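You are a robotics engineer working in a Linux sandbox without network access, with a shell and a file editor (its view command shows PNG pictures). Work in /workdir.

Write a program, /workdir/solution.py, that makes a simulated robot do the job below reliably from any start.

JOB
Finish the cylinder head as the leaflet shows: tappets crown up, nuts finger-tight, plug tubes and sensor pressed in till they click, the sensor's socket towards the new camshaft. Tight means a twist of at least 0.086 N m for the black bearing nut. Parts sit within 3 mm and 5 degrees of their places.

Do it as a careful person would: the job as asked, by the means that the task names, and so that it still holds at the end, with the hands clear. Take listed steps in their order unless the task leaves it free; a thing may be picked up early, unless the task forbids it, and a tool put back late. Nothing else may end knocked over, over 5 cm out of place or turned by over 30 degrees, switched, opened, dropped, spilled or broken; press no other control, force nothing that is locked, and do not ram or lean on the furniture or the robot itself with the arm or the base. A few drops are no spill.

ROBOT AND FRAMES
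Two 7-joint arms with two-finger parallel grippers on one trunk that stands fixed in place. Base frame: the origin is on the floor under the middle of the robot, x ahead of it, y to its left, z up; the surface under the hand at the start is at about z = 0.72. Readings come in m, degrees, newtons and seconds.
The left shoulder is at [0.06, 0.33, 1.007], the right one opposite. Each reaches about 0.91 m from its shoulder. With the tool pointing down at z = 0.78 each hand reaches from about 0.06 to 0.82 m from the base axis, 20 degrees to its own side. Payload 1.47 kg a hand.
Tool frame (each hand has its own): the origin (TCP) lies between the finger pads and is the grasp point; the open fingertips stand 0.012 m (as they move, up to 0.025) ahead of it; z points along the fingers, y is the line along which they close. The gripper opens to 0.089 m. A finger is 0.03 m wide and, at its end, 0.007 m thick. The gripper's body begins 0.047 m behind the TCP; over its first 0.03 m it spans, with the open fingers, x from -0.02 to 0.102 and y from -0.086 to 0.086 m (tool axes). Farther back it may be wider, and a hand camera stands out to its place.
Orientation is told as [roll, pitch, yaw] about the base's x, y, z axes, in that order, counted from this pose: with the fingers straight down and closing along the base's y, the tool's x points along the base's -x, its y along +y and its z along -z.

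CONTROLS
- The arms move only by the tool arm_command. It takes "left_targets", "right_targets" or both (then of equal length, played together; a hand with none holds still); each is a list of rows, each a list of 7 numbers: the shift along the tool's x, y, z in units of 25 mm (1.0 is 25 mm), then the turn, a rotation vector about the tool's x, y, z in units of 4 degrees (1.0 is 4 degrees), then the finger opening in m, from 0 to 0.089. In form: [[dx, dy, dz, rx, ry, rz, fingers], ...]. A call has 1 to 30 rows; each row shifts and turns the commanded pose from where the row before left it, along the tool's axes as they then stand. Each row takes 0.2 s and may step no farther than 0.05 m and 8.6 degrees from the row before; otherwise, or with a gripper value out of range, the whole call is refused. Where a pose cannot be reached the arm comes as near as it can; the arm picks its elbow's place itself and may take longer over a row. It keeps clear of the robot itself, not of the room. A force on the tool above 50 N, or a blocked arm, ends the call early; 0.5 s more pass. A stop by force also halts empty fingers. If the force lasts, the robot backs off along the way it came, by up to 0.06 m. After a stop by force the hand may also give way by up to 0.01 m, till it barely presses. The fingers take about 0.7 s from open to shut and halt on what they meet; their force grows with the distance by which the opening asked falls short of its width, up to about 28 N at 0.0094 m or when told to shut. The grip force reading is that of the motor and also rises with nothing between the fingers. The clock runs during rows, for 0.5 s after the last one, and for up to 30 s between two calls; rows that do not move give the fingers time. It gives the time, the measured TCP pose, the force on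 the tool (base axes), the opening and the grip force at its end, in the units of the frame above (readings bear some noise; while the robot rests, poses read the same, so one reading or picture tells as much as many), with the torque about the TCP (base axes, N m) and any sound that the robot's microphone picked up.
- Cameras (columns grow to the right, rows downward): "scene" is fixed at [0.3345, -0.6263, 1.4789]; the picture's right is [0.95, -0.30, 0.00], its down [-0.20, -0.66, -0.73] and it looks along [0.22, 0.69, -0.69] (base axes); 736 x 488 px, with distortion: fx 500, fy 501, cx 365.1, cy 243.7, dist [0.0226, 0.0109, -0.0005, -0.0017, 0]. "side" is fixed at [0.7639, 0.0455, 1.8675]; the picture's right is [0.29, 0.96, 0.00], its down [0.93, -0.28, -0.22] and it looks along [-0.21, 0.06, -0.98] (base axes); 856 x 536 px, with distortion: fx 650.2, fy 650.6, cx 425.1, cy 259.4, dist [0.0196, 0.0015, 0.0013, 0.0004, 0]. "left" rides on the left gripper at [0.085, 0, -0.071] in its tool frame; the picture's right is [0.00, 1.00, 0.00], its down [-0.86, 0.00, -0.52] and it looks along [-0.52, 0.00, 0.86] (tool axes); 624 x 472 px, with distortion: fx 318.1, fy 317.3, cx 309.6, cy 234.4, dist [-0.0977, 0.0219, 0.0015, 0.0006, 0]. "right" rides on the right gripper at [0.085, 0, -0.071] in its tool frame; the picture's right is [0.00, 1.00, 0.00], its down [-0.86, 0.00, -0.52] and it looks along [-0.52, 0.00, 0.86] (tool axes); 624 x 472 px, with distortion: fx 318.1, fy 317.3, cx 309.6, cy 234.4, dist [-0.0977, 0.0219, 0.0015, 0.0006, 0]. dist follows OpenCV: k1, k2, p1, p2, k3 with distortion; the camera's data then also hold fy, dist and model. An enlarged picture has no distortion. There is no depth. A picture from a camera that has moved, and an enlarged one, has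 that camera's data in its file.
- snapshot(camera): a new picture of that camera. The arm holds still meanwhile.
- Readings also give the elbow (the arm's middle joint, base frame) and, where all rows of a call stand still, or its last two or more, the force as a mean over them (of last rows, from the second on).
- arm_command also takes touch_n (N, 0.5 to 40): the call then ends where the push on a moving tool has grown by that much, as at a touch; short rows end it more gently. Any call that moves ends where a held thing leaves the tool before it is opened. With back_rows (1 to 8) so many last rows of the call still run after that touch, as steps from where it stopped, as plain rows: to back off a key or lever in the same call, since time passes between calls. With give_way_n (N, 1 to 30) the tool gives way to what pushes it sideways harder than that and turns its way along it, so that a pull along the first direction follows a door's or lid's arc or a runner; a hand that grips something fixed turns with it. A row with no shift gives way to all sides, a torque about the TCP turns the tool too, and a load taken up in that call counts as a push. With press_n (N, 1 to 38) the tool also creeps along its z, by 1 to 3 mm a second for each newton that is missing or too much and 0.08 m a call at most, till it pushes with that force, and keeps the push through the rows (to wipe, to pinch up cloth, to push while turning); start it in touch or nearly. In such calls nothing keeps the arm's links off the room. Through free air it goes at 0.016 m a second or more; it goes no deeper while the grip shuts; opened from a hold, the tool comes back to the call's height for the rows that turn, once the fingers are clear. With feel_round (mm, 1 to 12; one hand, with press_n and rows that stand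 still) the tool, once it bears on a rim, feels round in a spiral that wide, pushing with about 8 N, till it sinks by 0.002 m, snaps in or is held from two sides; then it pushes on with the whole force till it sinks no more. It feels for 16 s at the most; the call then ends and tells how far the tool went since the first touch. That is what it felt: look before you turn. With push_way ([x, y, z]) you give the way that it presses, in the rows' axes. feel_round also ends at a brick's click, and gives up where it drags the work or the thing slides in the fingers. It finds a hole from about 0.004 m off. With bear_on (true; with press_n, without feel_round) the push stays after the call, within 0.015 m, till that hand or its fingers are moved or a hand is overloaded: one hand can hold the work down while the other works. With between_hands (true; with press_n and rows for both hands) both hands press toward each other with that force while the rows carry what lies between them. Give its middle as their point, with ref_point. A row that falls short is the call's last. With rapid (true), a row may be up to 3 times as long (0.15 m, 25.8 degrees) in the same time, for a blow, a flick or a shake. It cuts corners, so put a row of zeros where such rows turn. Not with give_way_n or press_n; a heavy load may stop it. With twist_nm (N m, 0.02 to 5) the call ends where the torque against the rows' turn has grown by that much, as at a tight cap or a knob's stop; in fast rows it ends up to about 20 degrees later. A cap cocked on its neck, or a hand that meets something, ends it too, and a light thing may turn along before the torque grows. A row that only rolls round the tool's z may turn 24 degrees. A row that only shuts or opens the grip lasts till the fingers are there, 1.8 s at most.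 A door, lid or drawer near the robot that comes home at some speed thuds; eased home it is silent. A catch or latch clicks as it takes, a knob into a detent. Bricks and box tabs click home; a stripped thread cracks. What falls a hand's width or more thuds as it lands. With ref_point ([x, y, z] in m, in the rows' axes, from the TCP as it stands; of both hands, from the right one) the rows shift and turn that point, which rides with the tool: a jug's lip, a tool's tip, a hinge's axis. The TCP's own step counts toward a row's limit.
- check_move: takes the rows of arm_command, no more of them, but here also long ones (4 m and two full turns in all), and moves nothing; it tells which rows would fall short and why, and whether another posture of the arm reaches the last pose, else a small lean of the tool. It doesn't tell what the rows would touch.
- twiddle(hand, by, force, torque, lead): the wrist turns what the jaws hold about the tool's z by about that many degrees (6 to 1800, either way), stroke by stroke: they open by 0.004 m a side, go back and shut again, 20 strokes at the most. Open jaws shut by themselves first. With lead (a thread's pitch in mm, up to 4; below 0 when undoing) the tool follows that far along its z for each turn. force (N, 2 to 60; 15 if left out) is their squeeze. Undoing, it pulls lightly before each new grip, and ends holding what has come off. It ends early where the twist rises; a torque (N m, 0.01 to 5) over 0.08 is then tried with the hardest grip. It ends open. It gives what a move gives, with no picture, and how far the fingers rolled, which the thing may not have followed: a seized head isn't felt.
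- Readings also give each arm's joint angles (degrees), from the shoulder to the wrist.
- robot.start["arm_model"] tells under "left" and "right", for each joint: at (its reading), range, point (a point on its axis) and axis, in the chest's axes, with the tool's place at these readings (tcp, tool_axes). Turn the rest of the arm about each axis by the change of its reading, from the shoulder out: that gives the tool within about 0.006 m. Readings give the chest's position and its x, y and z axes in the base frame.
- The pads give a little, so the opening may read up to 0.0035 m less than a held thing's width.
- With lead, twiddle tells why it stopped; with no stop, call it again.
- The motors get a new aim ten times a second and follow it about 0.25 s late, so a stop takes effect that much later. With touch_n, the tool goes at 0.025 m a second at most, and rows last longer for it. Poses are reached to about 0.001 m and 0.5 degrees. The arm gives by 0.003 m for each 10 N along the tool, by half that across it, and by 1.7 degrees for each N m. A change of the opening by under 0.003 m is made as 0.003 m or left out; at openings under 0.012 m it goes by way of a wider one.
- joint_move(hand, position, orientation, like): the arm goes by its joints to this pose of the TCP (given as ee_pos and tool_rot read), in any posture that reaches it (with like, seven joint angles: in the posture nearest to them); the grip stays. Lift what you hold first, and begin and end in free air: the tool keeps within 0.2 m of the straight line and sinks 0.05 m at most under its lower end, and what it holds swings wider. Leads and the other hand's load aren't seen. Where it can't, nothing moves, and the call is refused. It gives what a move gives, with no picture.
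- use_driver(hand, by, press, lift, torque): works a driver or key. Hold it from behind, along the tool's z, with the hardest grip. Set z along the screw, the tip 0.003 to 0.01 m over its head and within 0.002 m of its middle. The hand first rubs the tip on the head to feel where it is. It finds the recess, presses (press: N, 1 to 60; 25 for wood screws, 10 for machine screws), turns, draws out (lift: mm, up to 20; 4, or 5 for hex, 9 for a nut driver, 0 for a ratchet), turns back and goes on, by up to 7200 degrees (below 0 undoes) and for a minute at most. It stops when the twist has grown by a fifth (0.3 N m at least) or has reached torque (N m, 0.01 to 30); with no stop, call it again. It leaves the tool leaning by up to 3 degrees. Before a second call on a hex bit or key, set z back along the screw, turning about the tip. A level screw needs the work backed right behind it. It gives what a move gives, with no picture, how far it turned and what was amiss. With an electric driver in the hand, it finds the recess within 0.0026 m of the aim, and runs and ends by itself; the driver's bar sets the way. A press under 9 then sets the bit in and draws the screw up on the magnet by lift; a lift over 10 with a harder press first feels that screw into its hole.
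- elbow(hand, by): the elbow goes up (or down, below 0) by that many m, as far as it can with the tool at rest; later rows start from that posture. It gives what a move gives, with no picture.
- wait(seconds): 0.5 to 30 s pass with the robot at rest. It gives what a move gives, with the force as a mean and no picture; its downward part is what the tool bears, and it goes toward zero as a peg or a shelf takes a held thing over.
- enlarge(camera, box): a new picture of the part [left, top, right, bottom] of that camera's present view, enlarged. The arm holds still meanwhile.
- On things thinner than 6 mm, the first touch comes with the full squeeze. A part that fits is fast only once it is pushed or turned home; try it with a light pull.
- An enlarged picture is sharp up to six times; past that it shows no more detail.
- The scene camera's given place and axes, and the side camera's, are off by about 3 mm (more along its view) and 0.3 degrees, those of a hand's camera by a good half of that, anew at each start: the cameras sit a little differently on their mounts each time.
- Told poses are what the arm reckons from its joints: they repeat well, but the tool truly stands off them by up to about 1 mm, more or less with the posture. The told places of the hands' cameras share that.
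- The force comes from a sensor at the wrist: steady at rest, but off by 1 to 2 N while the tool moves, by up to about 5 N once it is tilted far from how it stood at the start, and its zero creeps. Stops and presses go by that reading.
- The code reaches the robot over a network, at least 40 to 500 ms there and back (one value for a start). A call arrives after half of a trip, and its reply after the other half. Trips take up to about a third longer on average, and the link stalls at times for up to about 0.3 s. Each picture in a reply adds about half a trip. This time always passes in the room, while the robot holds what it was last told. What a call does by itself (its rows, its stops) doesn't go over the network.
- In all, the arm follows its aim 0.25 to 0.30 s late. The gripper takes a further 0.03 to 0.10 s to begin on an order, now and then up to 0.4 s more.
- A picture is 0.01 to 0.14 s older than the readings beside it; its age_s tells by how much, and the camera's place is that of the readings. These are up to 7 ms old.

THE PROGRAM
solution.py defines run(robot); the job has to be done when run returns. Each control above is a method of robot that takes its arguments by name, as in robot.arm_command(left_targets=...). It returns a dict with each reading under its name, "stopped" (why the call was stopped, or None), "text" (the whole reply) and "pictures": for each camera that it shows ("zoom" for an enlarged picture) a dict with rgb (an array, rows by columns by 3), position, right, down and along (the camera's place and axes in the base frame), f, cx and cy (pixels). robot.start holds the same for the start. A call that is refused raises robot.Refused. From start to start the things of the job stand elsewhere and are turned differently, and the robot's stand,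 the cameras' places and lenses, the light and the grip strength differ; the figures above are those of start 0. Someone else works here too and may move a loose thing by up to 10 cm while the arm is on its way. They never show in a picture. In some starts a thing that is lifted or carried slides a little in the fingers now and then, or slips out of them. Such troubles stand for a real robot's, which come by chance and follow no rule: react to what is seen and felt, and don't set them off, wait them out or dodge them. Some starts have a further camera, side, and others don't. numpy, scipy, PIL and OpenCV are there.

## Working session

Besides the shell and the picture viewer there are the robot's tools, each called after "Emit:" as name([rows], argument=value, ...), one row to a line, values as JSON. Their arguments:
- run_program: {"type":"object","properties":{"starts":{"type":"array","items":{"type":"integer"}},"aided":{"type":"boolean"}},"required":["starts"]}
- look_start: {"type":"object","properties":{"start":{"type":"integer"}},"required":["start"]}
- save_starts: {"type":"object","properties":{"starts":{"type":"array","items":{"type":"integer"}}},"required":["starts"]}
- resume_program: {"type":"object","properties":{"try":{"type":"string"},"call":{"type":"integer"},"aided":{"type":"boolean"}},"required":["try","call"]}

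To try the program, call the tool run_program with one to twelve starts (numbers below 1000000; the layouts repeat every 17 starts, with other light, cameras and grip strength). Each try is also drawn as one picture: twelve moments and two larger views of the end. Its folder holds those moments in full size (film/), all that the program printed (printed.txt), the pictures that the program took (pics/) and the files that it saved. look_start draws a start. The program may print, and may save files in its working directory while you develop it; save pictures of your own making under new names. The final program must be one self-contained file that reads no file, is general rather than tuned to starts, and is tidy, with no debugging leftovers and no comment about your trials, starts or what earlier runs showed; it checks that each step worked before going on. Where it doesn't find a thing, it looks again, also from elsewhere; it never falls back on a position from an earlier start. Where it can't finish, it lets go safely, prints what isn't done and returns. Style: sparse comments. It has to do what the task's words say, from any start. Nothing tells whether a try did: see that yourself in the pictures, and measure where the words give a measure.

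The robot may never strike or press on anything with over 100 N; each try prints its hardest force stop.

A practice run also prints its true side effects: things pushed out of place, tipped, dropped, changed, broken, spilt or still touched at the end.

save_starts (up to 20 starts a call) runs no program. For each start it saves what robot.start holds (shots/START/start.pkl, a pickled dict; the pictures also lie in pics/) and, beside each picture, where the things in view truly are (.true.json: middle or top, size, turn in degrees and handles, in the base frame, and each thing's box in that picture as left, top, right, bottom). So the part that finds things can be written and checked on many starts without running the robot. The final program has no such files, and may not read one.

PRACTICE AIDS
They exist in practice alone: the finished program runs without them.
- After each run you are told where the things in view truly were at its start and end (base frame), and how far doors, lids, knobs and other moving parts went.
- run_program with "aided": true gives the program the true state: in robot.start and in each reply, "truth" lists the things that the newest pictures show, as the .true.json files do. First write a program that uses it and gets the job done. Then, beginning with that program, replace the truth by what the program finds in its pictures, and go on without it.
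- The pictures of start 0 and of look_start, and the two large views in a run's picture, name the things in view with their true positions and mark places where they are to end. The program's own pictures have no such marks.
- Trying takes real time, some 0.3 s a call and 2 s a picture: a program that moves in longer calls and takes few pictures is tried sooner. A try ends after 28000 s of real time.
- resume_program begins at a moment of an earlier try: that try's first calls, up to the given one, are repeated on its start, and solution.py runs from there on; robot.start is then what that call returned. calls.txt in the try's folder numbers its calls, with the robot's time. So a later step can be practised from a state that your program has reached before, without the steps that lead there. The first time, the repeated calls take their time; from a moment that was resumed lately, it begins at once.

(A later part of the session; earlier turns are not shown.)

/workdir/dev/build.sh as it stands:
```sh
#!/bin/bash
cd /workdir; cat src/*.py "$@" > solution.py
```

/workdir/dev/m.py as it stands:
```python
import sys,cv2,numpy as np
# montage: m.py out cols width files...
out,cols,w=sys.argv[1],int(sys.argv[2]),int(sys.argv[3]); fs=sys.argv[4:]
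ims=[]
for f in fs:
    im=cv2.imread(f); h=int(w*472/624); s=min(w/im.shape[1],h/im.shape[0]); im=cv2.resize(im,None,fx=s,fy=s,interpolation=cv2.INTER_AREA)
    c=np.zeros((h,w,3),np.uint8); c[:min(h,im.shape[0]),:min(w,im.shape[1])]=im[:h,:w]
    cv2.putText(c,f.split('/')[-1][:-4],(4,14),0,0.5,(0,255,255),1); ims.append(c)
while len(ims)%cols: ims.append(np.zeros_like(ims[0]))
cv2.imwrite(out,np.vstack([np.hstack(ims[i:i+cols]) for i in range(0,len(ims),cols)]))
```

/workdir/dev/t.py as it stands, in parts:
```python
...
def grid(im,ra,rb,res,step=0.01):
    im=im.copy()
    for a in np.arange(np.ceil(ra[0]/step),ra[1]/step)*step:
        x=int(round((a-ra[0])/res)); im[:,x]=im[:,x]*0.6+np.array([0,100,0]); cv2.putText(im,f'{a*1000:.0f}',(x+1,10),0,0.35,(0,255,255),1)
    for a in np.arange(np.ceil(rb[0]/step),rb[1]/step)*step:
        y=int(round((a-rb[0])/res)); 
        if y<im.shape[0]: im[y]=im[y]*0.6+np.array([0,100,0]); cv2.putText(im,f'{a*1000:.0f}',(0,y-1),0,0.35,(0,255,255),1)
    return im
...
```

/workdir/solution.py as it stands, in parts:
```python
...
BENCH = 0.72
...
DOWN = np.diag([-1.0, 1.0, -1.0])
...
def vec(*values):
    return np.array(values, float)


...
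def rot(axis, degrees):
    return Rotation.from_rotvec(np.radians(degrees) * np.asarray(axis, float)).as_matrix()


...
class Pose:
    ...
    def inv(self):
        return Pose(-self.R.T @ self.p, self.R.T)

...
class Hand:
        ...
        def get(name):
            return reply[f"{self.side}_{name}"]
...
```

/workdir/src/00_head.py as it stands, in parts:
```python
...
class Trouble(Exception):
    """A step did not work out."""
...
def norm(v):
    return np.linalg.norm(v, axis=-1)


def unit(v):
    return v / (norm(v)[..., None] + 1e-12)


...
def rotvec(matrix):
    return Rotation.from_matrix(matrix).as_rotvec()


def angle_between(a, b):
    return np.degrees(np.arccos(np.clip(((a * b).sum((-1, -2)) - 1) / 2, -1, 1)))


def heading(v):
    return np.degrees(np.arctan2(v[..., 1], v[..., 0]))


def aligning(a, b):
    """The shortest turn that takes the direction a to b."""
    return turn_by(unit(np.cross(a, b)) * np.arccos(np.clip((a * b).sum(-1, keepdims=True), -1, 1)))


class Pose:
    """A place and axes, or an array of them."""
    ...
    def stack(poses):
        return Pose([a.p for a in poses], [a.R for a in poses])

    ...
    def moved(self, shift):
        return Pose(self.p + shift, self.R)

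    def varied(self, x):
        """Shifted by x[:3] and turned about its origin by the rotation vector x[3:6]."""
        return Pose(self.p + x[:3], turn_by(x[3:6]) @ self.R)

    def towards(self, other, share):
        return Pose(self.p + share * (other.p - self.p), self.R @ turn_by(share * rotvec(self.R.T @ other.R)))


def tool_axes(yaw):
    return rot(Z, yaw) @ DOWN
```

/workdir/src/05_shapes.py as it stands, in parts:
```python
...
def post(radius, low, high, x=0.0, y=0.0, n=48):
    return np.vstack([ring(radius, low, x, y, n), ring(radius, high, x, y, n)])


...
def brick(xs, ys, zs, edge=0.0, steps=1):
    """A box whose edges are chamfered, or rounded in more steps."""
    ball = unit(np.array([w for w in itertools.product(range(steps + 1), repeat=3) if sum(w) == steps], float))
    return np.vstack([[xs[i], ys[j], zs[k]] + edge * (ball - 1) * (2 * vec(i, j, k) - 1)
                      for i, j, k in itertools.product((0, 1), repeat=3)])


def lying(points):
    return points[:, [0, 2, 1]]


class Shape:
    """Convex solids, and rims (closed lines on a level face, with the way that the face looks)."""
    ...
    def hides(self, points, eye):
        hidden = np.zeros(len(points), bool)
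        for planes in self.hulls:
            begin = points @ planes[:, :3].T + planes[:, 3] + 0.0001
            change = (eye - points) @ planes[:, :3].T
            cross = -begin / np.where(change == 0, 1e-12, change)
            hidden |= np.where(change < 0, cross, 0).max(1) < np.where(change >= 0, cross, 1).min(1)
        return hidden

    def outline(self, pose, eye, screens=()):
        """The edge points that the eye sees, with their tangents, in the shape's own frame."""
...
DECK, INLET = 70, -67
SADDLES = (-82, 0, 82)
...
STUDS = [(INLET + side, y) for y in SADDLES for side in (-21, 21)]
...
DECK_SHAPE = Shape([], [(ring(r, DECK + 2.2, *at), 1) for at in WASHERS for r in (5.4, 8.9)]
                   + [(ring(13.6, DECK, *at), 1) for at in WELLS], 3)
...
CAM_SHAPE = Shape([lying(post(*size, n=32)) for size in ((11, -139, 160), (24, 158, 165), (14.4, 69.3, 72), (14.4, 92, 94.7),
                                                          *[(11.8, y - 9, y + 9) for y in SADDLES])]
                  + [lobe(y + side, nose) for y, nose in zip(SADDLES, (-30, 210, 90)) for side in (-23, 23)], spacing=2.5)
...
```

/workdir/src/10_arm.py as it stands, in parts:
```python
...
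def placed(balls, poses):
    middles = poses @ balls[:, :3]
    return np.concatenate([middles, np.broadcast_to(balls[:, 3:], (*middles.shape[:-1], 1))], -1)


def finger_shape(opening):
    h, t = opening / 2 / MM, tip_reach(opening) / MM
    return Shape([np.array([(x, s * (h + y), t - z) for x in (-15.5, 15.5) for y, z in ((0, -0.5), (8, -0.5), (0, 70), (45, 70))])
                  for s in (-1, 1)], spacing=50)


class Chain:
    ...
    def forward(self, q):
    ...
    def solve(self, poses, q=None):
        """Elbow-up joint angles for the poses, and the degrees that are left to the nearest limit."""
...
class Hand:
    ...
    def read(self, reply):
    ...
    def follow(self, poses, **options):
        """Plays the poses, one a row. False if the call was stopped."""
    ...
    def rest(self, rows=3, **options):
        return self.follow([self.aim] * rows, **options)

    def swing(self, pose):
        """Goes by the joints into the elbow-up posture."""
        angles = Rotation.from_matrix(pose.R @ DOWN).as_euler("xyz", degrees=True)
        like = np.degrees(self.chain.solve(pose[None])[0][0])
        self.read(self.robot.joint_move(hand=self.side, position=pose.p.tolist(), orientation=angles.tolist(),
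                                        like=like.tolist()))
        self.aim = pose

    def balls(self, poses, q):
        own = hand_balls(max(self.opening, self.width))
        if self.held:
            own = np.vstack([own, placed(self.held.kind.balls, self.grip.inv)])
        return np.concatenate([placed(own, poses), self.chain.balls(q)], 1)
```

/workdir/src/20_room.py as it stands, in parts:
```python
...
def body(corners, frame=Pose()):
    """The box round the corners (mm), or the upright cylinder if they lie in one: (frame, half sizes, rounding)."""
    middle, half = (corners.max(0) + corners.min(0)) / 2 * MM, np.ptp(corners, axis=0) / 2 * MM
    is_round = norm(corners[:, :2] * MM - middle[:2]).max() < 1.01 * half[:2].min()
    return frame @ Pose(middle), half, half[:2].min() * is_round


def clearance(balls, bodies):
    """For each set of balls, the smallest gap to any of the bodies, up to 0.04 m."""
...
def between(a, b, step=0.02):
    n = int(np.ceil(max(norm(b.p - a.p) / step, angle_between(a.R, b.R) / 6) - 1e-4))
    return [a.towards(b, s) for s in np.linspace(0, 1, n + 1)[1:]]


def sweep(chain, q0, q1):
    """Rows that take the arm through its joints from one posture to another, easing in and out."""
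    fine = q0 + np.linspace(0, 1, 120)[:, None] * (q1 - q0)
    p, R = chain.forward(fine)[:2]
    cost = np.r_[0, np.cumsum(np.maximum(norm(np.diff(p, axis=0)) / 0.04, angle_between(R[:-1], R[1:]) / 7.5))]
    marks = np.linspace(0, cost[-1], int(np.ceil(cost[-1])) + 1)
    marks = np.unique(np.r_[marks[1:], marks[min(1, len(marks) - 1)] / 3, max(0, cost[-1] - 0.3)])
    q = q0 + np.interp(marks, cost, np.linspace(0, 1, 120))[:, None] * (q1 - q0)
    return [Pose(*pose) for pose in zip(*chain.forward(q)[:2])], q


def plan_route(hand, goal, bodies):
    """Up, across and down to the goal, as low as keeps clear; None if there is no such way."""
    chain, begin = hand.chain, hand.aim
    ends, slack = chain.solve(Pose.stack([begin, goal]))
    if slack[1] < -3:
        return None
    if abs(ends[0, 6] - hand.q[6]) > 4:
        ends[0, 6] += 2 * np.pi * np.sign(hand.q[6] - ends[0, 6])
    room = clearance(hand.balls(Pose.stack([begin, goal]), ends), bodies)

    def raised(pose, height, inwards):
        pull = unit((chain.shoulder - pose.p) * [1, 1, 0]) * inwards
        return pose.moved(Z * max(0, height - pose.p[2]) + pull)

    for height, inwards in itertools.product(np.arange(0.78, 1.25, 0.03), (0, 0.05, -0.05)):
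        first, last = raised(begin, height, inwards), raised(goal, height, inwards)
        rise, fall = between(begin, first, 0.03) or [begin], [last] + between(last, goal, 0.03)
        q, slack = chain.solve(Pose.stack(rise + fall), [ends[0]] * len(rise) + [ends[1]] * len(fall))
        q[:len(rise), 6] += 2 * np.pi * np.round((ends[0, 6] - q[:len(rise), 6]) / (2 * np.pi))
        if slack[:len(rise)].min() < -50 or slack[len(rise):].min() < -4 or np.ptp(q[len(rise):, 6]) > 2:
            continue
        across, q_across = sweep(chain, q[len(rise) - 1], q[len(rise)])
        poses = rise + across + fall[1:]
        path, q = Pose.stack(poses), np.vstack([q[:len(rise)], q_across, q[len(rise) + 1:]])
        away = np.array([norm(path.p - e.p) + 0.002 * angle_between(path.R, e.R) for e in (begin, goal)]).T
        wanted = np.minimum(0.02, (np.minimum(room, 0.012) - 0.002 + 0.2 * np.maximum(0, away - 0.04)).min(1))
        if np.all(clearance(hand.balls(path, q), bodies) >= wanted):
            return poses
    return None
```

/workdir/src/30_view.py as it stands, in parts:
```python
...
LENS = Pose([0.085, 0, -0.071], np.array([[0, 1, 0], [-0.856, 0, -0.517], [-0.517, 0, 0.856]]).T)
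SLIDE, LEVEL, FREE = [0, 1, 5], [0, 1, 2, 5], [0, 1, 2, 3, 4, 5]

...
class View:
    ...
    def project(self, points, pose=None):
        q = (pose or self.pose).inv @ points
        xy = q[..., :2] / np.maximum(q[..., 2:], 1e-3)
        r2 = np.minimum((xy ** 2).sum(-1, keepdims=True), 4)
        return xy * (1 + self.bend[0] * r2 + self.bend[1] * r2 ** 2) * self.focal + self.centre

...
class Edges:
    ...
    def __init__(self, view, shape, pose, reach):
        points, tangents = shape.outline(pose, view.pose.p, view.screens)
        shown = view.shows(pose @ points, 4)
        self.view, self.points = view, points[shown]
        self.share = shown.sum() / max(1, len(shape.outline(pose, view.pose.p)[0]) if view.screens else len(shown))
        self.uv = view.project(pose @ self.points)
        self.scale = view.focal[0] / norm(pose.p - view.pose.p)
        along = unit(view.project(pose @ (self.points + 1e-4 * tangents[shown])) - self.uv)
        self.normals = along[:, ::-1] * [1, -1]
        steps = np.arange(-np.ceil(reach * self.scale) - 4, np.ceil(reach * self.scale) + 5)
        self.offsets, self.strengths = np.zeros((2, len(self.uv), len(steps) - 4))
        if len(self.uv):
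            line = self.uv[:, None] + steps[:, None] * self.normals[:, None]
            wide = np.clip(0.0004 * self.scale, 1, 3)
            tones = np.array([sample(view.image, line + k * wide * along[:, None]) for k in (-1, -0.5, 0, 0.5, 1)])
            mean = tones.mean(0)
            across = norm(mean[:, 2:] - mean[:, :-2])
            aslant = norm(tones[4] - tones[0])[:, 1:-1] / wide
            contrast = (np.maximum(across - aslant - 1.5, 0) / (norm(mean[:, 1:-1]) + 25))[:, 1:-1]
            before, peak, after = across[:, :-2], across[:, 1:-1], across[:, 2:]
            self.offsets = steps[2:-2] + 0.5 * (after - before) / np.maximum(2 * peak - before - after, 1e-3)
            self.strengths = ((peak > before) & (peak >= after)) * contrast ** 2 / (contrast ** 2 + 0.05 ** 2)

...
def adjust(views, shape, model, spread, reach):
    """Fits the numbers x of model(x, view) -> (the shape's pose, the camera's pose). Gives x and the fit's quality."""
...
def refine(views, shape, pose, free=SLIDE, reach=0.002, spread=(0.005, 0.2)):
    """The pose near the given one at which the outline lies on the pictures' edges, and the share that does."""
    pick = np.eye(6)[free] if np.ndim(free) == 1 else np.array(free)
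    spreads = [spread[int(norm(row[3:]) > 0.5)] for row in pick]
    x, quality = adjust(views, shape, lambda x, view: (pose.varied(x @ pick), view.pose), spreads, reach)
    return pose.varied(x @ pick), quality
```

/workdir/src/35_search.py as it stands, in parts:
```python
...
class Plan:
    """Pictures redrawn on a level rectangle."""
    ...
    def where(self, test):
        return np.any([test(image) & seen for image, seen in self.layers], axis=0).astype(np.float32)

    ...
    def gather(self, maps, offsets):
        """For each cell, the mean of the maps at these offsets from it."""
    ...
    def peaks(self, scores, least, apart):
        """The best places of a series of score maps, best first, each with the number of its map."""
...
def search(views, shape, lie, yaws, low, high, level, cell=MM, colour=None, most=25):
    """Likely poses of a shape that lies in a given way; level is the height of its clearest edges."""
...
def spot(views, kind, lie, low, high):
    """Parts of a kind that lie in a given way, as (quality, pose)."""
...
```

```bash
cd /workdir && python3 - <<'EOF'
s=open('src/30_view.py').read()
s=s.replace("SLIDE, LEVEL, FREE","SIGHT = rot(Y, -17) @ Z\nSLIDE, LEVEL, FREE")
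s+='''

def enlarged(hand, points, screens=()):
    """An enlarged picture from the hand's camera that takes in the points."""
    lens = View(hand.robot.start["pictures"][hand.side])
    uv = lens.project(points, hand.pose @ LENS)
    low, high = np.clip([uv.min(0), uv.max(0)], 0, lens.size)
    half = np.clip(((high - low) / lens.size).max(), 1 / 6, 1) * lens.size / 2
    middle = np.clip((low + high) / 2, half, lens.size - half)
    reply = hand.robot.enlarge(camera=hand.side, box=np.r_[middle - half, middle + half].astype(int).tolist())
    return View(reply["pictures"]["zoom"], hand.mount, [(finger_shape(hand.width), hand.pose), *screens])


def around(point, radius):
    return point + radius * np.vstack([np.eye(3), -np.eye(3)])
'''
s=s.replace("""        self.share = shown.sum() / max(1, len(shape.outline(pose, view.pose.p)[0]) if view.screens else len(shown))
""","""        self.share = shown.sum() / max(1, len(shape.outline(pose, view.pose.p)[0]))
""")
open('src/30_view.py','w').write(s)
s=open('src/05_shapes.py').read()
s=s.replace("""        hidden = np.zeros(len(points), bool)
        for planes in self.hulls:
""","""        hidden = np.zeros(len(points), bool)
        rays = unit(points - eye)
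        for planes, corners in zip(self.hulls, self.solids):
            middle = corners.mean(0)
            near = norm(np.cross(rays, middle - eye)) < norm(corners - middle).max()
            if not near.any():
                continue
""").replace("begin = points @ planes","begin = points[near] @ planes").replace("change = (eye - points) @","change = (eye - points[near]) @").replace("            hidden |= np","            hidden[near] |= np")
open('src/05_shapes.py','w').write(s)
EOF
cat > src/40_cell.py <<'EOF'


# ---------------------------------------------------------------- the workplace

HEAD_SOLIDS = ([brick((-114, 100), (-147, 147), (0, DECK)), brick((-110, 98), (-170, 170), (0, 14)),
                brick((33, 75), (-140, 160), (DECK, 116)), brick((27, 81), (157, 166), (68, 122))]
               + [brick((INLET - 30, INLET + 30), (y - 8, y + 8), (DECK, 95)) for y in SADDLES]
               + [brick((24, 84), (y - 8.5, y + 8.5), (DECK, 129)) for y in SADDLES]
               + [post(4, 95, 129, *at, 12) for at in STUDS])
HEAD_SHAPE = Shape(HEAD_SOLIDS, spacing=100)
LEAFLET_SLOPE = 59.7
LEAFLET_SHAPE = Shape([brick((-2, 305), (-213, 213), (-12, 2))], spacing=500)
NEAR_EDGE, FAR_EDGE, SIDE_EDGE = -0.265, 0.435, 0.65
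SURE = {TAPPET: 0.5, SENSOR: 0.38, CAMSHAFT: 0.3, CAP: 0.55, NUT: 0.58, TUBE: 0.45, BLOCK: 0.5}


class Thing:
    def __init__(self, kind, pose, fitted=False):
        self.kind, self.pose, self.fitted = kind, pose, fitted

    @property
    def middle(self):
        return self.pose @ self.kind.middle

    def bodies(self):
        if self.kind is CAMSHAFT:
            return [body(lying(corners) * [1, -1, 1] / MM, self.pose @ Pose(R=rot(X, -90))) for corners in CAM_SHAPE.solids]
        return [body(corners / MM, self.pose) for corners in self.kind.shape.solids]


class Cell:
    """What is known about the bench, and the ways of looking at it."""

    def __init__(self, robot):
        self.robot = robot
        self.left, self.right = self.hands = Hand(robot, "left"), Hand(robot, "right")
        self.head = Pose([0.6, 0, BENCH])
        self.head_for = {}
        self.things, self.screens = [], []
        self.fixed = [body(brick((-200, 110), (-170, 170), (0, 1150)))]
        self.unknown = [body(brick((250, 1200), (-900, 900), (600, 900))), body(brick((750, 1200), (-900, 900), (600, 1020)))]

    def obstacles(self, without=(), floor=True):
        bench = [body(brick((-900, 900), (-900, 900), (-100, 0)), self.head)] * floor
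        return self.fixed + self.unknown + bench + [b for t in self.things if t not in without for b in t.bodies()]

    def parking(self, hand):
        side = 1 if hand is self.left else -1
        return Pose([0.33, side * max(0.36, side * self.head_for.get(self.right, Pose([0, -0.1 * side, 0])).p[1] + 0.45), 1.13],
                    tool_axes(180))

    def go(self, hand, pose):
        """Takes the hand to the pose, after the other one has made room."""
        other = self.right if hand is self.left else self.left
        for mover, goal, still in ((other, self.parking(other), hand), (hand, pose, other)):
            if norm(mover.aim.p - goal.p) > 0.0005 or angle_between(mover.aim.R, goal.R) > 0.2:
                balls = np.vstack([still.chain.balls(still.q[None])[0], [[*still.pose @ (-0.1 * Z), 0.1]]])
                arm = [(Pose(ball[:3]), np.full(3, ball[3]), ball[3]) for ball in balls]
                route = plan_route(mover, goal, self.obstacles([mover.held]) + arm)
                if route is None:
                    raise Trouble(f"no clear way for the {mover.side} arm")
                if not mover.follow(route + [goal]) or norm(mover.pose.p - goal.p) > 0.01:
                    raise Trouble(f"the {mover.side} arm was stopped on its way ({mover.stopped})")

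    def vantage(self, hand, target, height, yaws=np.arange(0, 360, 20)):
        """The tool pose for a look at the target from as straight above as the arm can, and its cost."""
        pulls, turns = [a.ravel() for a in np.meshgrid(np.arange(0, 0.4, 0.02), yaws)]
        eyes = target + height * Z + pulls[:, None] * unit((hand.chain.shoulder - target) * [1, 1, 0])
        R = aligning(tool_axes(turns) @ SIGHT, unit(target - eyes)) @ tool_axes(turns)
        poses = Pose(eyes - R @ LENS.p, R)
        q, slack = hand.chain.solve(poses)
        room = clearance(hand.balls(poses, q), self.obstacles([hand.held]))
        costs = 20 * pulls + 0.1 * np.abs(q[:, 6] - hand.q[6]) + 100 * ((slack < 4) | (room < 0.03))
        return poses[costs.argmin()], costs.min()

    def look_down(self, target, height, points, hand=None, **options):
        hand = hand or min(self.hands, key=lambda h: norm(h.chain.shoulder - target) + 0.1 * norm(h.pose.p - target))
        pose, cost = self.vantage(hand, target, height, **options)
        if cost > 50:
            raise Trouble("no place to look from")
        self.go(hand, pose)
        return enlarged(hand, points, self.screens)

    def find_head(self):
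        for hand in (self.right, self.left):
            hand.swing(self.parking(hand))
        for x, y in ((0.57, 0), (0.6, 0.2), (0.6, -0.2), (0.45, 0)):
            target = vec(x, y, BENCH + DECK * MM)
            view = self.look_down(target, 0.46, around(target, 0.26), self.right if y <= 0 else self.left)
            poses = search([view], DECK_SHAPE, rest(0), np.arange(-30, 31, 1.5), target - 0.3, target + 0.3,
                           target[2] + 0.002, 1.5 * MM, most=5)
            fits = [refine([view], DECK_SHAPE, pose, reach=0.003) for pose in poses]
            self.head, quality = max(fits, key=lambda fit: fit[1], default=(self.head, 0))
            if quality > 0.6:
                break
        else:
            raise Trouble("the cylinder head was not found")
        self.unknown = [body(brick((-270, 440), (-650, 650), (0, 66)), self.head),
                        body(brick((160, 440), (-650, 650), (0, 160)), self.head),
                        body(brick((240, 440), (-650, 650), (0, 290)), self.head)]
        for hand in (self.right, self.left):
            self.calibrate(hand)
        self.head = self.head_for[self.right].towards(self.head_for[self.left], 0.5)
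        self.head.p[2] = BENCH
        walls = [brick((-900, 900), (SIDE_EDGE / MM, 900), (0, 1500)), brick((FAR_EDGE / MM, 900), (-900, 900), (0, 1500))]
        self.fixed += [body(corners, self.head) for corners in HEAD_SOLIDS + walls]
        self.screens.append((HEAD_SHAPE, self.head))

    def calibrate(self, hand):
        """Finds how the camera sits on the hand, from views of the deck from all sides."""
        target, views = self.head @ vec(-0.002, 0.04, DECK * MM), []
        corners = self.head @ (np.array([(x, y, DECK) for x in (-42, 38) for y in (-97, 142)]) * MM)
        for yaw, height in ((270, 0.24), (180, 0.33), (90, 0.24), (180, 0.22), (30, 0.27), (330, 0.27)):
            if self.vantage(hand, target, height, yaw + vec(0, -15, 15))[1] < 50:
                views.append(self.look_down(target, height, corners, hand, yaws=yaw + vec(0, -15, 15)))
                views[-1].screens.append((HEAD_SHAPE, self.head))

        def model(x, view):
            return self.head.varied(x[6:] @ np.eye(6)[LEVEL]), view.told @ Pose().varied(x[:6])
        x, quality = adjust(views, DECK_SHAPE, model, [0.0015] * 3 + [0.004] * 3 + [0.003, 0.003, 0.0003, 0.01], 0.003)
        if quality < 0.5:
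            raise Trouble(f"the {hand.side} camera does not show the deck clearly")
        hand.mount, self.head_for[hand] = x[:6], model(x, views[0])[0]

    def find_furniture(self, views, low, high):
        """The leaflet and the wooden rests."""
        plan = Plan(views, low, high, BENCH, 2 * MM)
        warmth = [np.where(seen, (image[..., 0] + 5) / (image[..., 2] + 5), np.nan) for image, seen in plan.layers]
        usual = [np.nanmedian(w[(plan.grid[..., 0] < self.head.p[0] + 0.15)]) if np.isfinite(w).any() else 1 for w in warmth]
        paper = np.any([w > 1.2 * min(np.nanmedian(usual), 0.85) for w in warmth], axis=0).astype(np.float32)
        paper *= plan.grid[..., 0] > self.head.p[0] + 0.105
        inside = np.array([(x, y, 0) for x in (3, 9, 20) for y in range(-205, 206, 10)]) * MM
        outside = np.array([(-x, y, 0) for x in (3, 9) for y in range(-205, 206, 20)]
                           + [(5, s * y, 0) for s in (-1, 1) for y in range(216, 250, 3)]) * MM
        yaws = np.arange(-30, 31)
        scores = (plan.gather(itertools.repeat(paper), inside @ rot(Z, yaw).T)
                  - plan.gather(itertools.repeat(paper), outside @ rot(Z, yaw).T) for yaw in yaws)
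        for at, k in plan.peaks(scores, 0.45, 0.1)[:1]:
            board = Pose(at, rot(Z, yaws[k]) @ rot(Y, -LEAFLET_SLOPE))
            self.fixed += [body(LEAFLET_SHAPE.solids[0] / MM, board),
                           body(brick((0, 170), (-213, 213), (0, 15)), Pose(at, rot(Z, yaws[k])))]
            self.screens.append((LEAFLET_SHAPE, board))
            self.unknown = []
        for view in views:
            view.screens += self.screens[1:]
        plan = Plan(views, low, high, BENCH + 0.012, 2 * MM)
        wood = cv2.morphologyEx(plan.where(is_wood), cv2.MORPH_OPEN, np.ones((2, 2)))
        count, labels = cv2.connectedComponents(cv2.dilate(wood, np.ones((19, 19))).astype(np.uint8))
        for label in range(1, count):
            points = plan.grid[(labels == label) & (wood > 0)][:, :2].astype(np.float32)
            (x, y), sides, yaw = cv2.minAreaRect(points)
            if 0.1 < max(sides) < 0.3 and 0.03 < min(sides) < 0.1:
                frame = Pose([x, y, BENCH], rot(Z, yaw + 90 * (sides[0] > sides[1])))
                w, n = min(sides) / 2 / MM + 1, max(sides) / 2 / MM + 1
                self.fixed += [body(brick((-w, w), *sizes), frame) for sizes in
                               (((-n, n), (0, 12)), ((-n, 24 - n), (0, 34)), ((n - 24, n), (0, 34)))]

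    def recognise(self, views, low, high, kinds, every_way=False):
        """The loose things that the pictures show, the surest first."""
        candidates = [(quality - SURE[kind] + (kind is CAMSHAFT), Thing(kind, pose)) for kind in kinds
                      for lie in kind.rests[:None if every_way else 1 + (kind in (SENSOR, CAMSHAFT, TUBE))]
                      for quality, pose in spot(views, kind, lie, low, high) if quality > SURE[kind]]
        found = []
        for _, thing in sorted(candidates, key=lambda c: -c[0]):
            at = self.head.inv @ thing.middle
            core = placed(thing.kind.balls * [1, 1, 1, 0.3], thing.pose)[None]
            taken = [b for other in found for b in other.bodies()] + self.fixed * (thing.kind is not CAMSHAFT)
            if at[0] > NEAR_EDGE - 0.005 and abs(at[1]) < SIDE_EDGE and clearance(core, taken) > 0:
                found.append(thing)
        return found

    def survey(self, kinds, first=False, offset=0.0):
        """Looks over the whole bench for these kinds of things."""
        views = []
        for x, y in ((-0.12, 0.37), (0.17, 0.37), (0.17, 0), (0.17, -0.37), (-0.12, -0.37), (-0.12, 0)):
            target = self.head @ vec(x - offset, y + offset, 0.01)
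            corners = target + np.array([(a, b, 0) for a in (-0.16, 0.16) for b in (-0.21, 0.21)])
            views.append(self.look_down(target, 0.49, corners, yaws=vec(180, 170, 190, 0, 10, 350)))
        low, high = self.head.p + [NEAR_EDGE - 0.015, -0.6, 0], self.head.p + [0.36, 0.6, 0]
        if first:
            self.find_furniture(views, low, high)
        found = self.recognise(views, low, high, kinds, every_way=not first)
        self.things = [thing for thing in self.things if thing.fitted or thing.kind not in kinds] + found
EOF
cat > dev/d0.py <<'EOF'


# ======== dev
import pickle, time
def mm(v): return np.round(np.asarray(v)*1000,1).tolist()
def dg(R): return np.round(np.degrees(rotvec(R)),1).tolist()
_n=[0]
def shot(v,items,tag,gain=1.5):
    im=np.ascontiguousarray(np.clip(255*(v.image[...,::-1]/255.)**(1/gain),0,255).astype(np.uint8))
    for sh,pose in items:
        for u in v.project(pose@sh.outline(pose,v.pose.p,v.screens)[0]):
            if np.all(np.abs(u)<5000): cv2.circle(im,tuple(np.round(u*16).astype(int).tolist()),9,(0,255,0),-1,cv2.LINE_AA,4)
    cv2.putText(im,f'{_n[0]} {tag}',(2,18),0,0.65,(255,255,0),2); cv2.imwrite(f'o{_n[0]:03d}.jpg',im); _n[0]+=1
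EOF
cat > dev/d1.py <<'EOF'
def run(robot):
    c=Cell(robot); t=time.time(); c.find_head()
    for h in c.hands: print(h.side,mm(h.mount[:3]),np.degrees(h.mount[3:]).round(2),mm(c.head_for[h].p),dg(c.head_for[h].R))
    n=len(c.fixed); c.survey([TAPPET,SENSOR,CAMSHAFT,CAP,NUT,TUBE,BLOCK],True)
    for f,h,r in c.fixed[n:]: print('fixed',mm(c.head.inv@f.p),mm(h),heading(f.R[:,1]).round()-90)
    for k in SURE: print(k.name,[mm(t.middle[:2]) for t in c.things if t.kind is k])
    print(time.time()-t)
EOF
dev/build.sh dev/d0.py dev/d1.py; python3 -c "import solution"
```

```text
(no output)
```

Emit:
run_program(starts=[5])

```text
start 5: the program crashed; ended at 63 s after 28 calls; force stops 0; side effects: none; picture: runs/011_start5/film.png
truly, at the start (base frame, m): bucket tappet middle [0.617, 0.19, 0.732], turned -87.0 degrees; bucket tappet middle [0.383, 0.204, 0.732], turned 64.0 degrees; bucket tappet middle [0.569, 0.195, 0.732], turned -92.0 degrees; bucket tappet middle [0.337, 0.145, 0.732], turned 6.0 degrees; bucket tappet middle [0.716, 0.111, 0.732], turned 175.0 degrees; bucket tappet middle [0.405, 0.143, 0.732], turned 104.0 degrees; inlet camshaft middle [0.327, -0.089, 0.75], turned -90.0 degrees; bearing cap middle [0.672, -0.066, 0.73], turned 53.0 degrees; bearing cap middle [0.658, -0.19, 0.73], turned -35.0 degrees; bearing cap middle [0.373, -0.32, 0.73], turned 55.0 degrees; black bearing nut middle [0.437, -0.439, 0.725], turned 137.0 degrees; black bearing nut middle [0.393, -0.494, 0.725], turned -169.0 degrees; plug tube middle [0.64, 0.336, 0.733], turned -39.0 degrees; black bearing nut middle [0.472, -0.32, 0.725], turned 75.0 degrees; black bearing nut middle [0.372, -0.428, 0.725], turned 41.0 degrees; plug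 tube middle [0.639, 0.038, 0.733], turned -154.0 degrees
truly, at the end (base frame, m): bucket tappet middle [0.617, 0.19, 0.732], turned -87.0 degrees; bucket tappet middle [0.383, 0.204, 0.732], turned 64.0 degrees; bucket tappet middle [0.569, 0.195, 0.732], turned -92.0 degrees; bucket tappet middle [0.337, 0.145, 0.732], turned 6.0 degrees; bucket tappet middle [0.716, 0.111, 0.732], turned 175.0 degrees; bucket tappet middle [0.405, 0.143, 0.732], turned 104.0 degrees; inlet camshaft middle [0.327, -0.089, 0.75], turned -90.0 degrees; bearing cap middle [0.672, -0.066, 0.73], turned 53.0 degrees; bearing cap middle [0.658, -0.19, 0.73], turned -35.0 degrees; bearing cap middle [0.373, -0.32, 0.73], turned 55.0 degrees; black bearing nut middle [0.437, -0.439, 0.725], turned 137.0 degrees; black bearing nut middle [0.393, -0.494, 0.725], turned -169.0 degrees; plug tube middle [0.64, 0.336, 0.733], turned -39.0 degrees; black bearing nut middle [0.472, -0.32, 0.725], turned 75.0 degrees; black bearing nut middle [0.372, -0.428, 0.725], turned 41.0 degrees; plug tube middle [0.639, 0.038, 0.733], turned -154.0 degrees
left [2.3, 1.0, 2.7] [-0.11 -0.14 -0.11] [516.5, -101.5, 720.3] [0.0, 0.0, -0.1]
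right [-1.4, 2.5, -0.5] [0.21 0.13 0.03] [514.1, -102.9, 720.0] [0.0, 0.0, 0.0]
Traceback (most recent call last):
  File "solution.py", line 940, in run
    n=len(c.fixed); c.survey([TAPPET,SENSOR,CAMSHAFT,CAP,NUT,TUBE,BLOCK],True)
                    ~~~~~~~~^^^^^^^^^^^^^^^^^^^^^^^^^^^^^^^^^^^^^^^^^^^^^^^^^^
  File "solution.py", line 918, in survey
    views.append(self.look_down(target, 0.49, corners, yaws=vec(180, 170, 190, 0, 10, 350)))
                 ~~~~~~~~~~~~~~^^^^^^^^^^^^^^^^^^^^^^^^^^^^^^^^^^^^^^^^^^^^^^^^^^^^^^^^^^^^
  File "solution.py", line 821, in look_down
    self.go(hand, pose)
    ~~~~~~~^^^^^^^^^^^^
  File "solution.py", line 803, in go
    raise Trouble(f"the {mover.side} arm was stopped on its way ({mover.stopped})")
<run_path>.Trouble: the left arm was stopped on its way (stopped in row 13 (left hand): the arm was blocked (forearm on something outside); the commanded pose is now the measured one)
```

```bash
cd /workdir && ls runs/011_start5 runs/011_start5/film; tail -4 runs/011_start5/calls.txt | cut -c1-400; python3 dev/m.py /tmp/m.png 2 700 $(ls runs/011_start5/film/* | tail -2)
```

```text
runs/011_start5:
calls.txt
film
film.png
pics
printed.txt
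solution.py

runs/011_start5/film:
00_0s.png
01_7s.png
02_14s.png
03_14s.png
04_21s.png
05_30s.png
06_35s.png
07_43s.png
08_51s.png
09_51s.png
10_59s.png
11_63s.png
25 55.6 s enlarge
26 58.9 s arm_command
27 59.0 s enlarge
28 63.2 s arm_command
```

View /tmp/m.png

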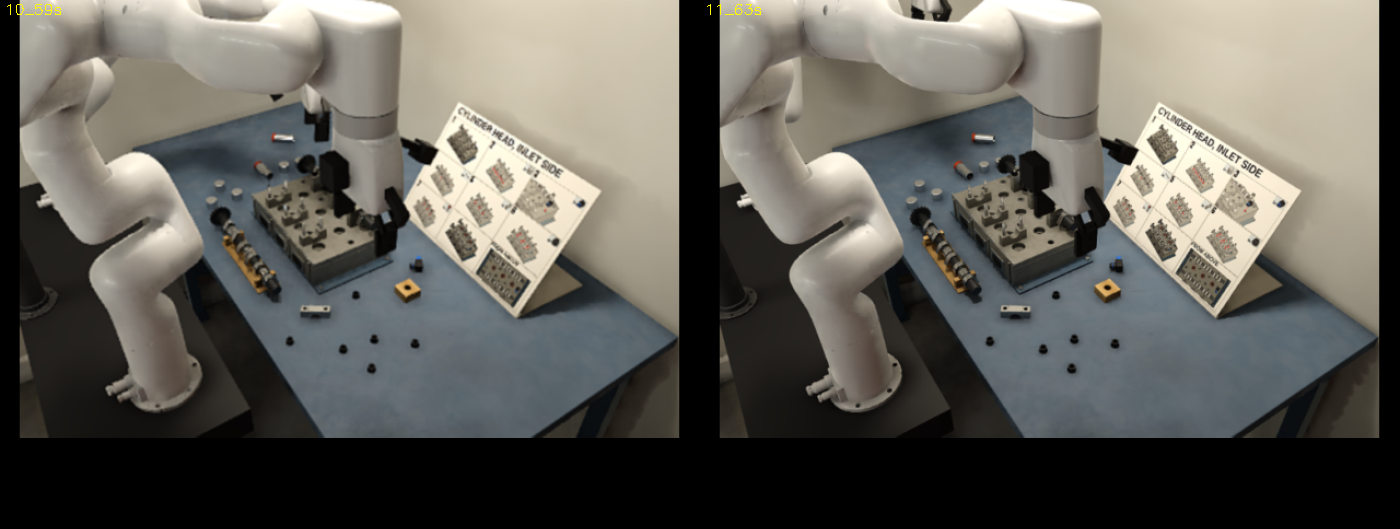

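```bash
cd /workdir && cat > dev/d1.py <<'EOF'
_f=Hand.follow
def follow(self,poses,**o):
    r=_f(self,poses,**o); print(self.side[0],len(poses),np.round(self.pose.p,2),np.degrees(self.q).round().astype(int),np.round(self.chain.forward(self.q[None])[2][0,3],2)); return r
Hand.follow=follow
def run(robot):
    c=Cell(robot); t=time.time(); c.find_head()
    n=len(c.fixed); c.survey([TAPPET,SENSOR,CAMSHAFT,CAP,NUT,TUBE,BLOCK],True)
EOF
dev/build.sh dev/d0.py dev/d1.py
```

```text
(no output)
```

Emit:
run_program(starts=[5])

```text
start 5: the program crashed; ended at 64 s after 28 calls; force stops 0; side effects: none; picture: runs/012_start5/film.png
truly, at the start (base frame, m): bucket tappet middle [0.617, 0.19, 0.732], turned -87.0 degrees; bucket tappet middle [0.383, 0.204, 0.732], turned 64.0 degrees; bucket tappet middle [0.569, 0.195, 0.732], turned -92.0 degrees; bucket tappet middle [0.337, 0.145, 0.732], turned 6.0 degrees; bucket tappet middle [0.716, 0.111, 0.732], turned 175.0 degrees; bucket tappet middle [0.405, 0.143, 0.732], turned 104.0 degrees; inlet camshaft middle [0.327, -0.089, 0.75], turned -90.0 degrees; bearing cap middle [0.672, -0.066, 0.73], turned 53.0 degrees; bearing cap middle [0.658, -0.19, 0.73], turned -35.0 degrees; bearing cap middle [0.373, -0.32, 0.73], turned 55.0 degrees; black bearing nut middle [0.437, -0.439, 0.725], turned 137.0 degrees; black bearing nut middle [0.393, -0.494, 0.725], turned -169.0 degrees; plug tube middle [0.64, 0.336, 0.733], turned -39.0 degrees; black bearing nut middle [0.472, -0.32, 0.725], turned 75.0 degrees; black bearing nut middle [0.372, -0.428, 0.725], turned 41.0 degrees; plug tube middle [0.639, 0.038, 0.733], turned -154.0 degrees
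truly, at the end (base frame, m): bucket tappet middle [0.617, 0.19, 0.732], turned -87.0 degrees; bucket tappet middle [0.383, 0.204, 0.732], turned 64.0 degrees; bucket tappet middle [0.569, 0.195, 0.732], turned -92.0 degrees; bucket tappet middle [0.337, 0.145, 0.732], turned 6.0 degrees; bucket tappet middle [0.716, 0.111, 0.732], turned 175.0 degrees; bucket tappet middle [0.405, 0.143, 0.732], turned 104.0 degrees; inlet camshaft middle [0.327, -0.089, 0.75], turned -90.0 degrees; bearing cap middle [0.672, -0.066, 0.73], turned 53.0 degrees; bearing cap middle [0.658, -0.19, 0.73], turned -35.0 degrees; bearing cap middle [0.373, -0.32, 0.73], turned 55.0 degrees; black bearing nut middle [0.437, -0.439, 0.725], turned 137.0 degrees; black bearing nut middle [0.393, -0.494, 0.725], turned -169.0 degrees; plug tube middle [0.64, 0.336, 0.733], turned -39.0 degrees; black bearing nut middle [0.472, -0.32, 0.725], turned 75.0 degrees; black bearing nut middle [0.372, -0.428, 0.725], turned 41.0 degrees; plug tube middle [0.639, 0.038, 0.733], turned -154.0 degrees
r 14 [ 0.52 -0.04  1.16] [13  1 18 90  2 72 -9] [ 0.11 -0.3   1.3 ]
r 10 [ 0.5  -0.12  0.94] [  8  -2  13 127  20  46 -67] [ 0.1  -0.31  1.3 ]
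r 12 [ 0.45 -0.08  1.03] [  6 -16  26 127   2  51  16] [ 0.02 -0.31  1.3 ]
r 16 [ 0.5  -0.    0.94] [ 17  25  31  92 -28  78 131] [ 0.21 -0.25  1.25]
r 12 [ 0.46 -0.05  0.92] [  4   1  37 128 -21  44  70] [ 0.1 -0.3  1.3]
r 25 [ 0.56 -0.11  0.97] [ -22   29   51   90   -6   76 -107] [ 0.23 -0.36  1.25]
r 22 [ 0.33 -0.55  1.13] [-67 -25  20 113   9  91 -48] [ 0.05 -0.25  1.29]
l 19 [ 0.46 -0.09  0.95] [ 16  22  42 100 -36  63 152] [0.19 0.26 1.27]
l 13 [ 0.45 -0.08  1.03] [  6  18  54  94 -33  72  82] [0.18 0.27 1.28]
l 17 [ 0.5  -0.    0.94] [-37  33  79 115 -30  48 -20] [0.23 0.39 1.25]
l 13 [ 0.45 -0.05  0.92] [ -8  15  57 119 -33  42  55] [0.17 0.3  1.28]
l 21 [ 0.56 -0.02  0.97] [-13  55  75  73 -36  85 -81] [0.31 0.34 1.16]
l 13 [ 0.54 -0.05  0.98] [  -4   57   79   66  -48   94 -135] [0.31 0.29 1.16]
l 14 [0.48 0.25 1.12] [ -60   38  101   85  -27  111 -135] [0.19 0.45 1.24]
Traceback (most recent call last):
  File "solution.py", line 943, in run
    n=len(c.fixed); c.survey([TAPPET,SENSOR,CAMSHAFT,CAP,NUT,TUBE,BLOCK],True)
                    ~~~~~~~~^^^^^^^^^^^^^^^^^^^^^^^^^^^^^^^^^^^^^^^^^^^^^^^^^^
  File "solution.py", line 918, in survey
    views.append(self.look_down(target, 0.49, corners, yaws=vec(180, 170, 190, 0, 10, 350)))
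                 ~~~~~~~~~~~~~~^^^^^^^^^^^^^^^^^^^^^^^^^^^^^^^^^^^^^^^^^^^^^^^^^^^^^^^^^^^^
  File "solution.py", line 821, in look_down
    self.go(hand, pose)
    ~~~~~~~^^^^^^^^^^^^
  File "solution.py", line 803, in go
    raise Trouble(f"the {mover.side} arm was stopped on its way ({mover.stopped})")
<run_path>.Trouble: the left arm was stopped on its way (stopped in row 13 (left hand): the arm was blocked (forearm on something outside); the commanded pose is now the measured one)
```

```bash
cd /workdir && python3 - <<'EOF'
s=open('src/10_arm.py').read()
a=s.index('    def swing'); b=s.index('    def balls(self, poses, q)')
s=s[:a]+'''    def swing(self, pose, q=None):
        """Goes by the joints into the elbow-up posture. False if the call was stopped."""
        angles = Rotation.from_matrix(pose.R @ DOWN).as_euler("xyz", degrees=True)
        like = np.degrees(self.chain.solve(pose[None])[0][0] if q is None else q)
        self.read(self.robot.joint_move(hand=self.side, position=pose.p.tolist(), orientation=angles.tolist(),
                                        like=like.tolist()))
        self.aim = self.pose if self.stopped else pose
        return not self.stopped

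'''+s[b:]
open('src/10_arm.py','w').write(s)
s=open('src/20_room.py').read()
s=s[:s.index('def sweep')]+'''def plan_route(hand, goal, bodies):
    """Rows up, joint moves across and rows down to the goal, as low as keeps clear; None if there is no such way."""
    chain, begin = hand.chain, hand.aim
    ends, slack = chain.solve(Pose.stack([begin, goal]))
    if slack[1] < -3:
        return None
    room = clearance(hand.balls(Pose.stack([begin, goal]), ends), bodies)

    def raised(pose, height, inwards):
        pull = unit((chain.shoulder - pose.p) * [1, 1, 0]) * inwards
        return pose.moved(Z * max(0, height - pose.p[2]) + pull)

    for height, inwards in itertools.product(np.arange(0.78, 1.25, 0.03), (0, 0.05, -0.05)):
        first, last = raised(begin, height, inwards), raised(goal, height, inwards)
        rise, fall = [begin] + between(begin, first, 0.03), [last] + between(last, goal, 0.03)
        up, up_slack = chain.solve(Pose.stack(rise), [ends[0]] * len(rise))
        down, down_slack = chain.solve(Pose.stack(fall), [ends[1]] * len(fall))
        up[:, 6] += 2 * np.pi * np.round((hand.q[6] - up[:, 6]) / (2 * np.pi))
        if up_slack.min() < -50 or down_slack.min() < -4 or np.ptp(down[:, 6]) > 2:
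            continue
        change = down[0] - up[-1]
        legs = 1 + int(max(abs(change[0]) / 0.7, abs(change[6]) / 2.2))
        across = up[-1] + np.linspace(0, 1, 20 * legs + 1)[1:, None] * change
        q = np.vstack([up, across, down])
        path = Pose(*chain.forward(q)[:2])
        away = np.array([norm(path.p - e.p) + 0.002 * angle_between(path.R, e.R) for e in (begin, goal)]).T
        wanted = np.minimum(0.025, (np.minimum(room, 0.012) - 0.002 + 0.25 * np.maximum(0, away - 0.03)).min(1))
        if np.all(clearance(hand.balls(path, q), bodies) >= wanted):
            stops = [(Pose(*chain.forward(a[None])[:2])[0], a) for a in across[19::20]]
            return rise[1:], stops, fall[1:]
    return None
'''
open('src/20_room.py','w').write(s)
s=open('src/40_cell.py').read()
s=s.replace("""                if not mover.follow(route + [goal]) or norm(mover.pose.p - goal.p) > 0.01:
""","""                rise, stops, fall = route
                done = mover.follow(rise) and all(mover.swing(*stop) for stop in stops) and mover.follow(fall)
                if not done or norm(mover.pose.p - goal.p) > 0.01:
""")
s=s.replace("""        self.fixed = [body(brick((-200, 110), (-170, 170), (0, 1150)))]
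""","""        self.fixed = [body(brick((-200, 170), (-500, 500), (0, 730)))]
""")
open('src/40_cell.py','w').write(s)
EOF
cat > dev/d1.py <<'EOF'
_s=Hand.swing
J=[]
def swing(self,pose,q=None):
    q0=self.q; r=_s(self,pose,q); J.append((int(np.degrees(q0[2])),int(np.degrees(self.q[2])),round(norm(self.pose.p-pose.p)*1000,1))); return r
Hand.swing=swing
def run(robot):
    c=Cell(robot); t=time.time(); c.find_head()
    for h in c.hands: print(h.side,mm(h.mount[:3]),np.degrees(h.mount[3:]).round(2),mm(c.head_for[h].p),dg(c.head_for[h].R))
    n=len(c.fixed); c.survey([TAPPET,SENSOR,CAMSHAFT,CAP,NUT,TUBE,BLOCK],True)
    for f,h,r in c.fixed[n:]: print('fixed',mm(c.head.inv@f.p),mm(h),heading(f.R[:,1]).round()-90)
    for k in SURE: print(k.name,[mm(t.middle[:2]) for t in c.things if t.kind is k])
    print(time.time()-t,np.max(np.abs(J),0))
EOF
dev/build.sh dev/d0.py dev/d1.py
```

```text
(no output)
```

Emit:
run_program(starts=[5])

```text
start 5: the program ran to its end; ended at 72 s after 47 calls; force stops 0; side effects: none; picture: runs/013_start5/film.png
truly, at the start (base frame, m): bucket tappet middle [0.617, 0.19, 0.732], turned -87.0 degrees; bucket tappet middle [0.383, 0.204, 0.732], turned 64.0 degrees; bucket tappet middle [0.569, 0.195, 0.732], turned -92.0 degrees; bucket tappet middle [0.337, 0.145, 0.732], turned 6.0 degrees; bucket tappet middle [0.716, 0.111, 0.732], turned 175.0 degrees; bucket tappet middle [0.405, 0.143, 0.732], turned 104.0 degrees; inlet camshaft middle [0.327, -0.089, 0.75], turned -90.0 degrees; bearing cap middle [0.672, -0.066, 0.73], turned 53.0 degrees; bearing cap middle [0.658, -0.19, 0.73], turned -35.0 degrees; bearing cap middle [0.373, -0.32, 0.73], turned 55.0 degrees; black bearing nut middle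 [0.437, -0.439, 0.725], turned 137.0 degrees; black bearing nut middle [0.393, -0.494, 0.725], turned -169.0 degrees; plug tube middle [0.64, 0.336, 0.733], turned -39.0 degrees; black bearing nut middle [0.472, -0.32, 0.725], turned 75.0 degrees; black bearing nut middle [0.372, -0.428, 0.725], turned 41.0 degrees; plug tube middle [0.639, 0.038, 0.733], turned -154.0 degrees
truly, at the end (base frame, m): bucket tappet middle [0.617, 0.19, 0.732], turned -87.0 degrees; bucket tappet middle [0.383, 0.204, 0.732], turned 64.0 degrees; bucket tappet middle [0.569, 0.195, 0.732], turned -92.0 degrees; bucket tappet middle [0.337, 0.145, 0.732], turned 6.0 degrees; bucket tappet middle [0.716, 0.111, 0.732], turned 175.0 degrees; bucket tappet middle [0.405, 0.143, 0.732], turned 104.0 degrees; inlet camshaft middle [0.327, -0.089, 0.75], turned -90.0 degrees; bearing cap middle [0.672, -0.066, 0.73], turned 53.0 degrees; bearing cap middle [0.658, -0.19, 0.73], turned -35.0 degrees; bearing cap middle [0.373, -0.32, 0.73], turned 55.0 degrees; black bearing nut middle [0.437, -0.439, 0.725], turned 137.0 degrees; black bearing nut middle [0.393, -0.494, 0.725], turned -169.0 degrees; plug tube middle [0.64, 0.336, 0.733], turned -39.0 degrees; black bearing nut middle [0.472, -0.32, 0.725], turned 75.0 degrees; black bearing nut middle [0.372, -0.428, 0.725], turned 41.0 degrees; plug tube middle [0.639, 0.038, 0.733], turned -154.0 degrees
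left [1.5, 1.6, 3.2] [ 0.01  0.01 -0.02] [516.4, -101.7, 720.1] [0.0, 0.0, -0.2]
right [-1.3, 2.7, -0.5] [ 0.24  0.1  -0.02] [514.2, -102.9, 719.9] [0.0, 0.0, 0.1]
fixed [282.9, -244.0, 128.3] [153.5, 213.0, 7.0] -3.0
fixed [287.1, -244.2, 7.5] [85.0, 213.0, 7.5] -3.0
fixed [-188.0, -2.2, 6.0] [27.0, 101.0, 6.0] -180.0
fixed [-188.1, 86.8, 17.0] [27.0, 12.0, 17.0] -180.0
fixed [-187.9, -91.2, 17.0] [27.0, 12.0, 17.0] -180.0
tappet [[570.3, 195.2], [714.2, 110.3], [618.1, 190.1], [404.2, 142.9], [383.8, 205.0], [337.3, 145.5]]
sensor [[634.4, -315.9]]
camshaft [[326.2, -89.9]]
bearing cap [[671.4, -66.1], [657.9, -190.9], [373.0, -320.7]]
nut [[371.2, -427.5], [496.1, -492.0], [435.3, -439.0], [471.8, -320.7], [391.9, -493.4], [293.8, -354.5]]
plug tube [[515.5, 208.9], [644.1, 339.2], [643.1, 39.8]]
block [[566.9, -371.0]]
78.95638608932495 [19.   7.   1.2]
```

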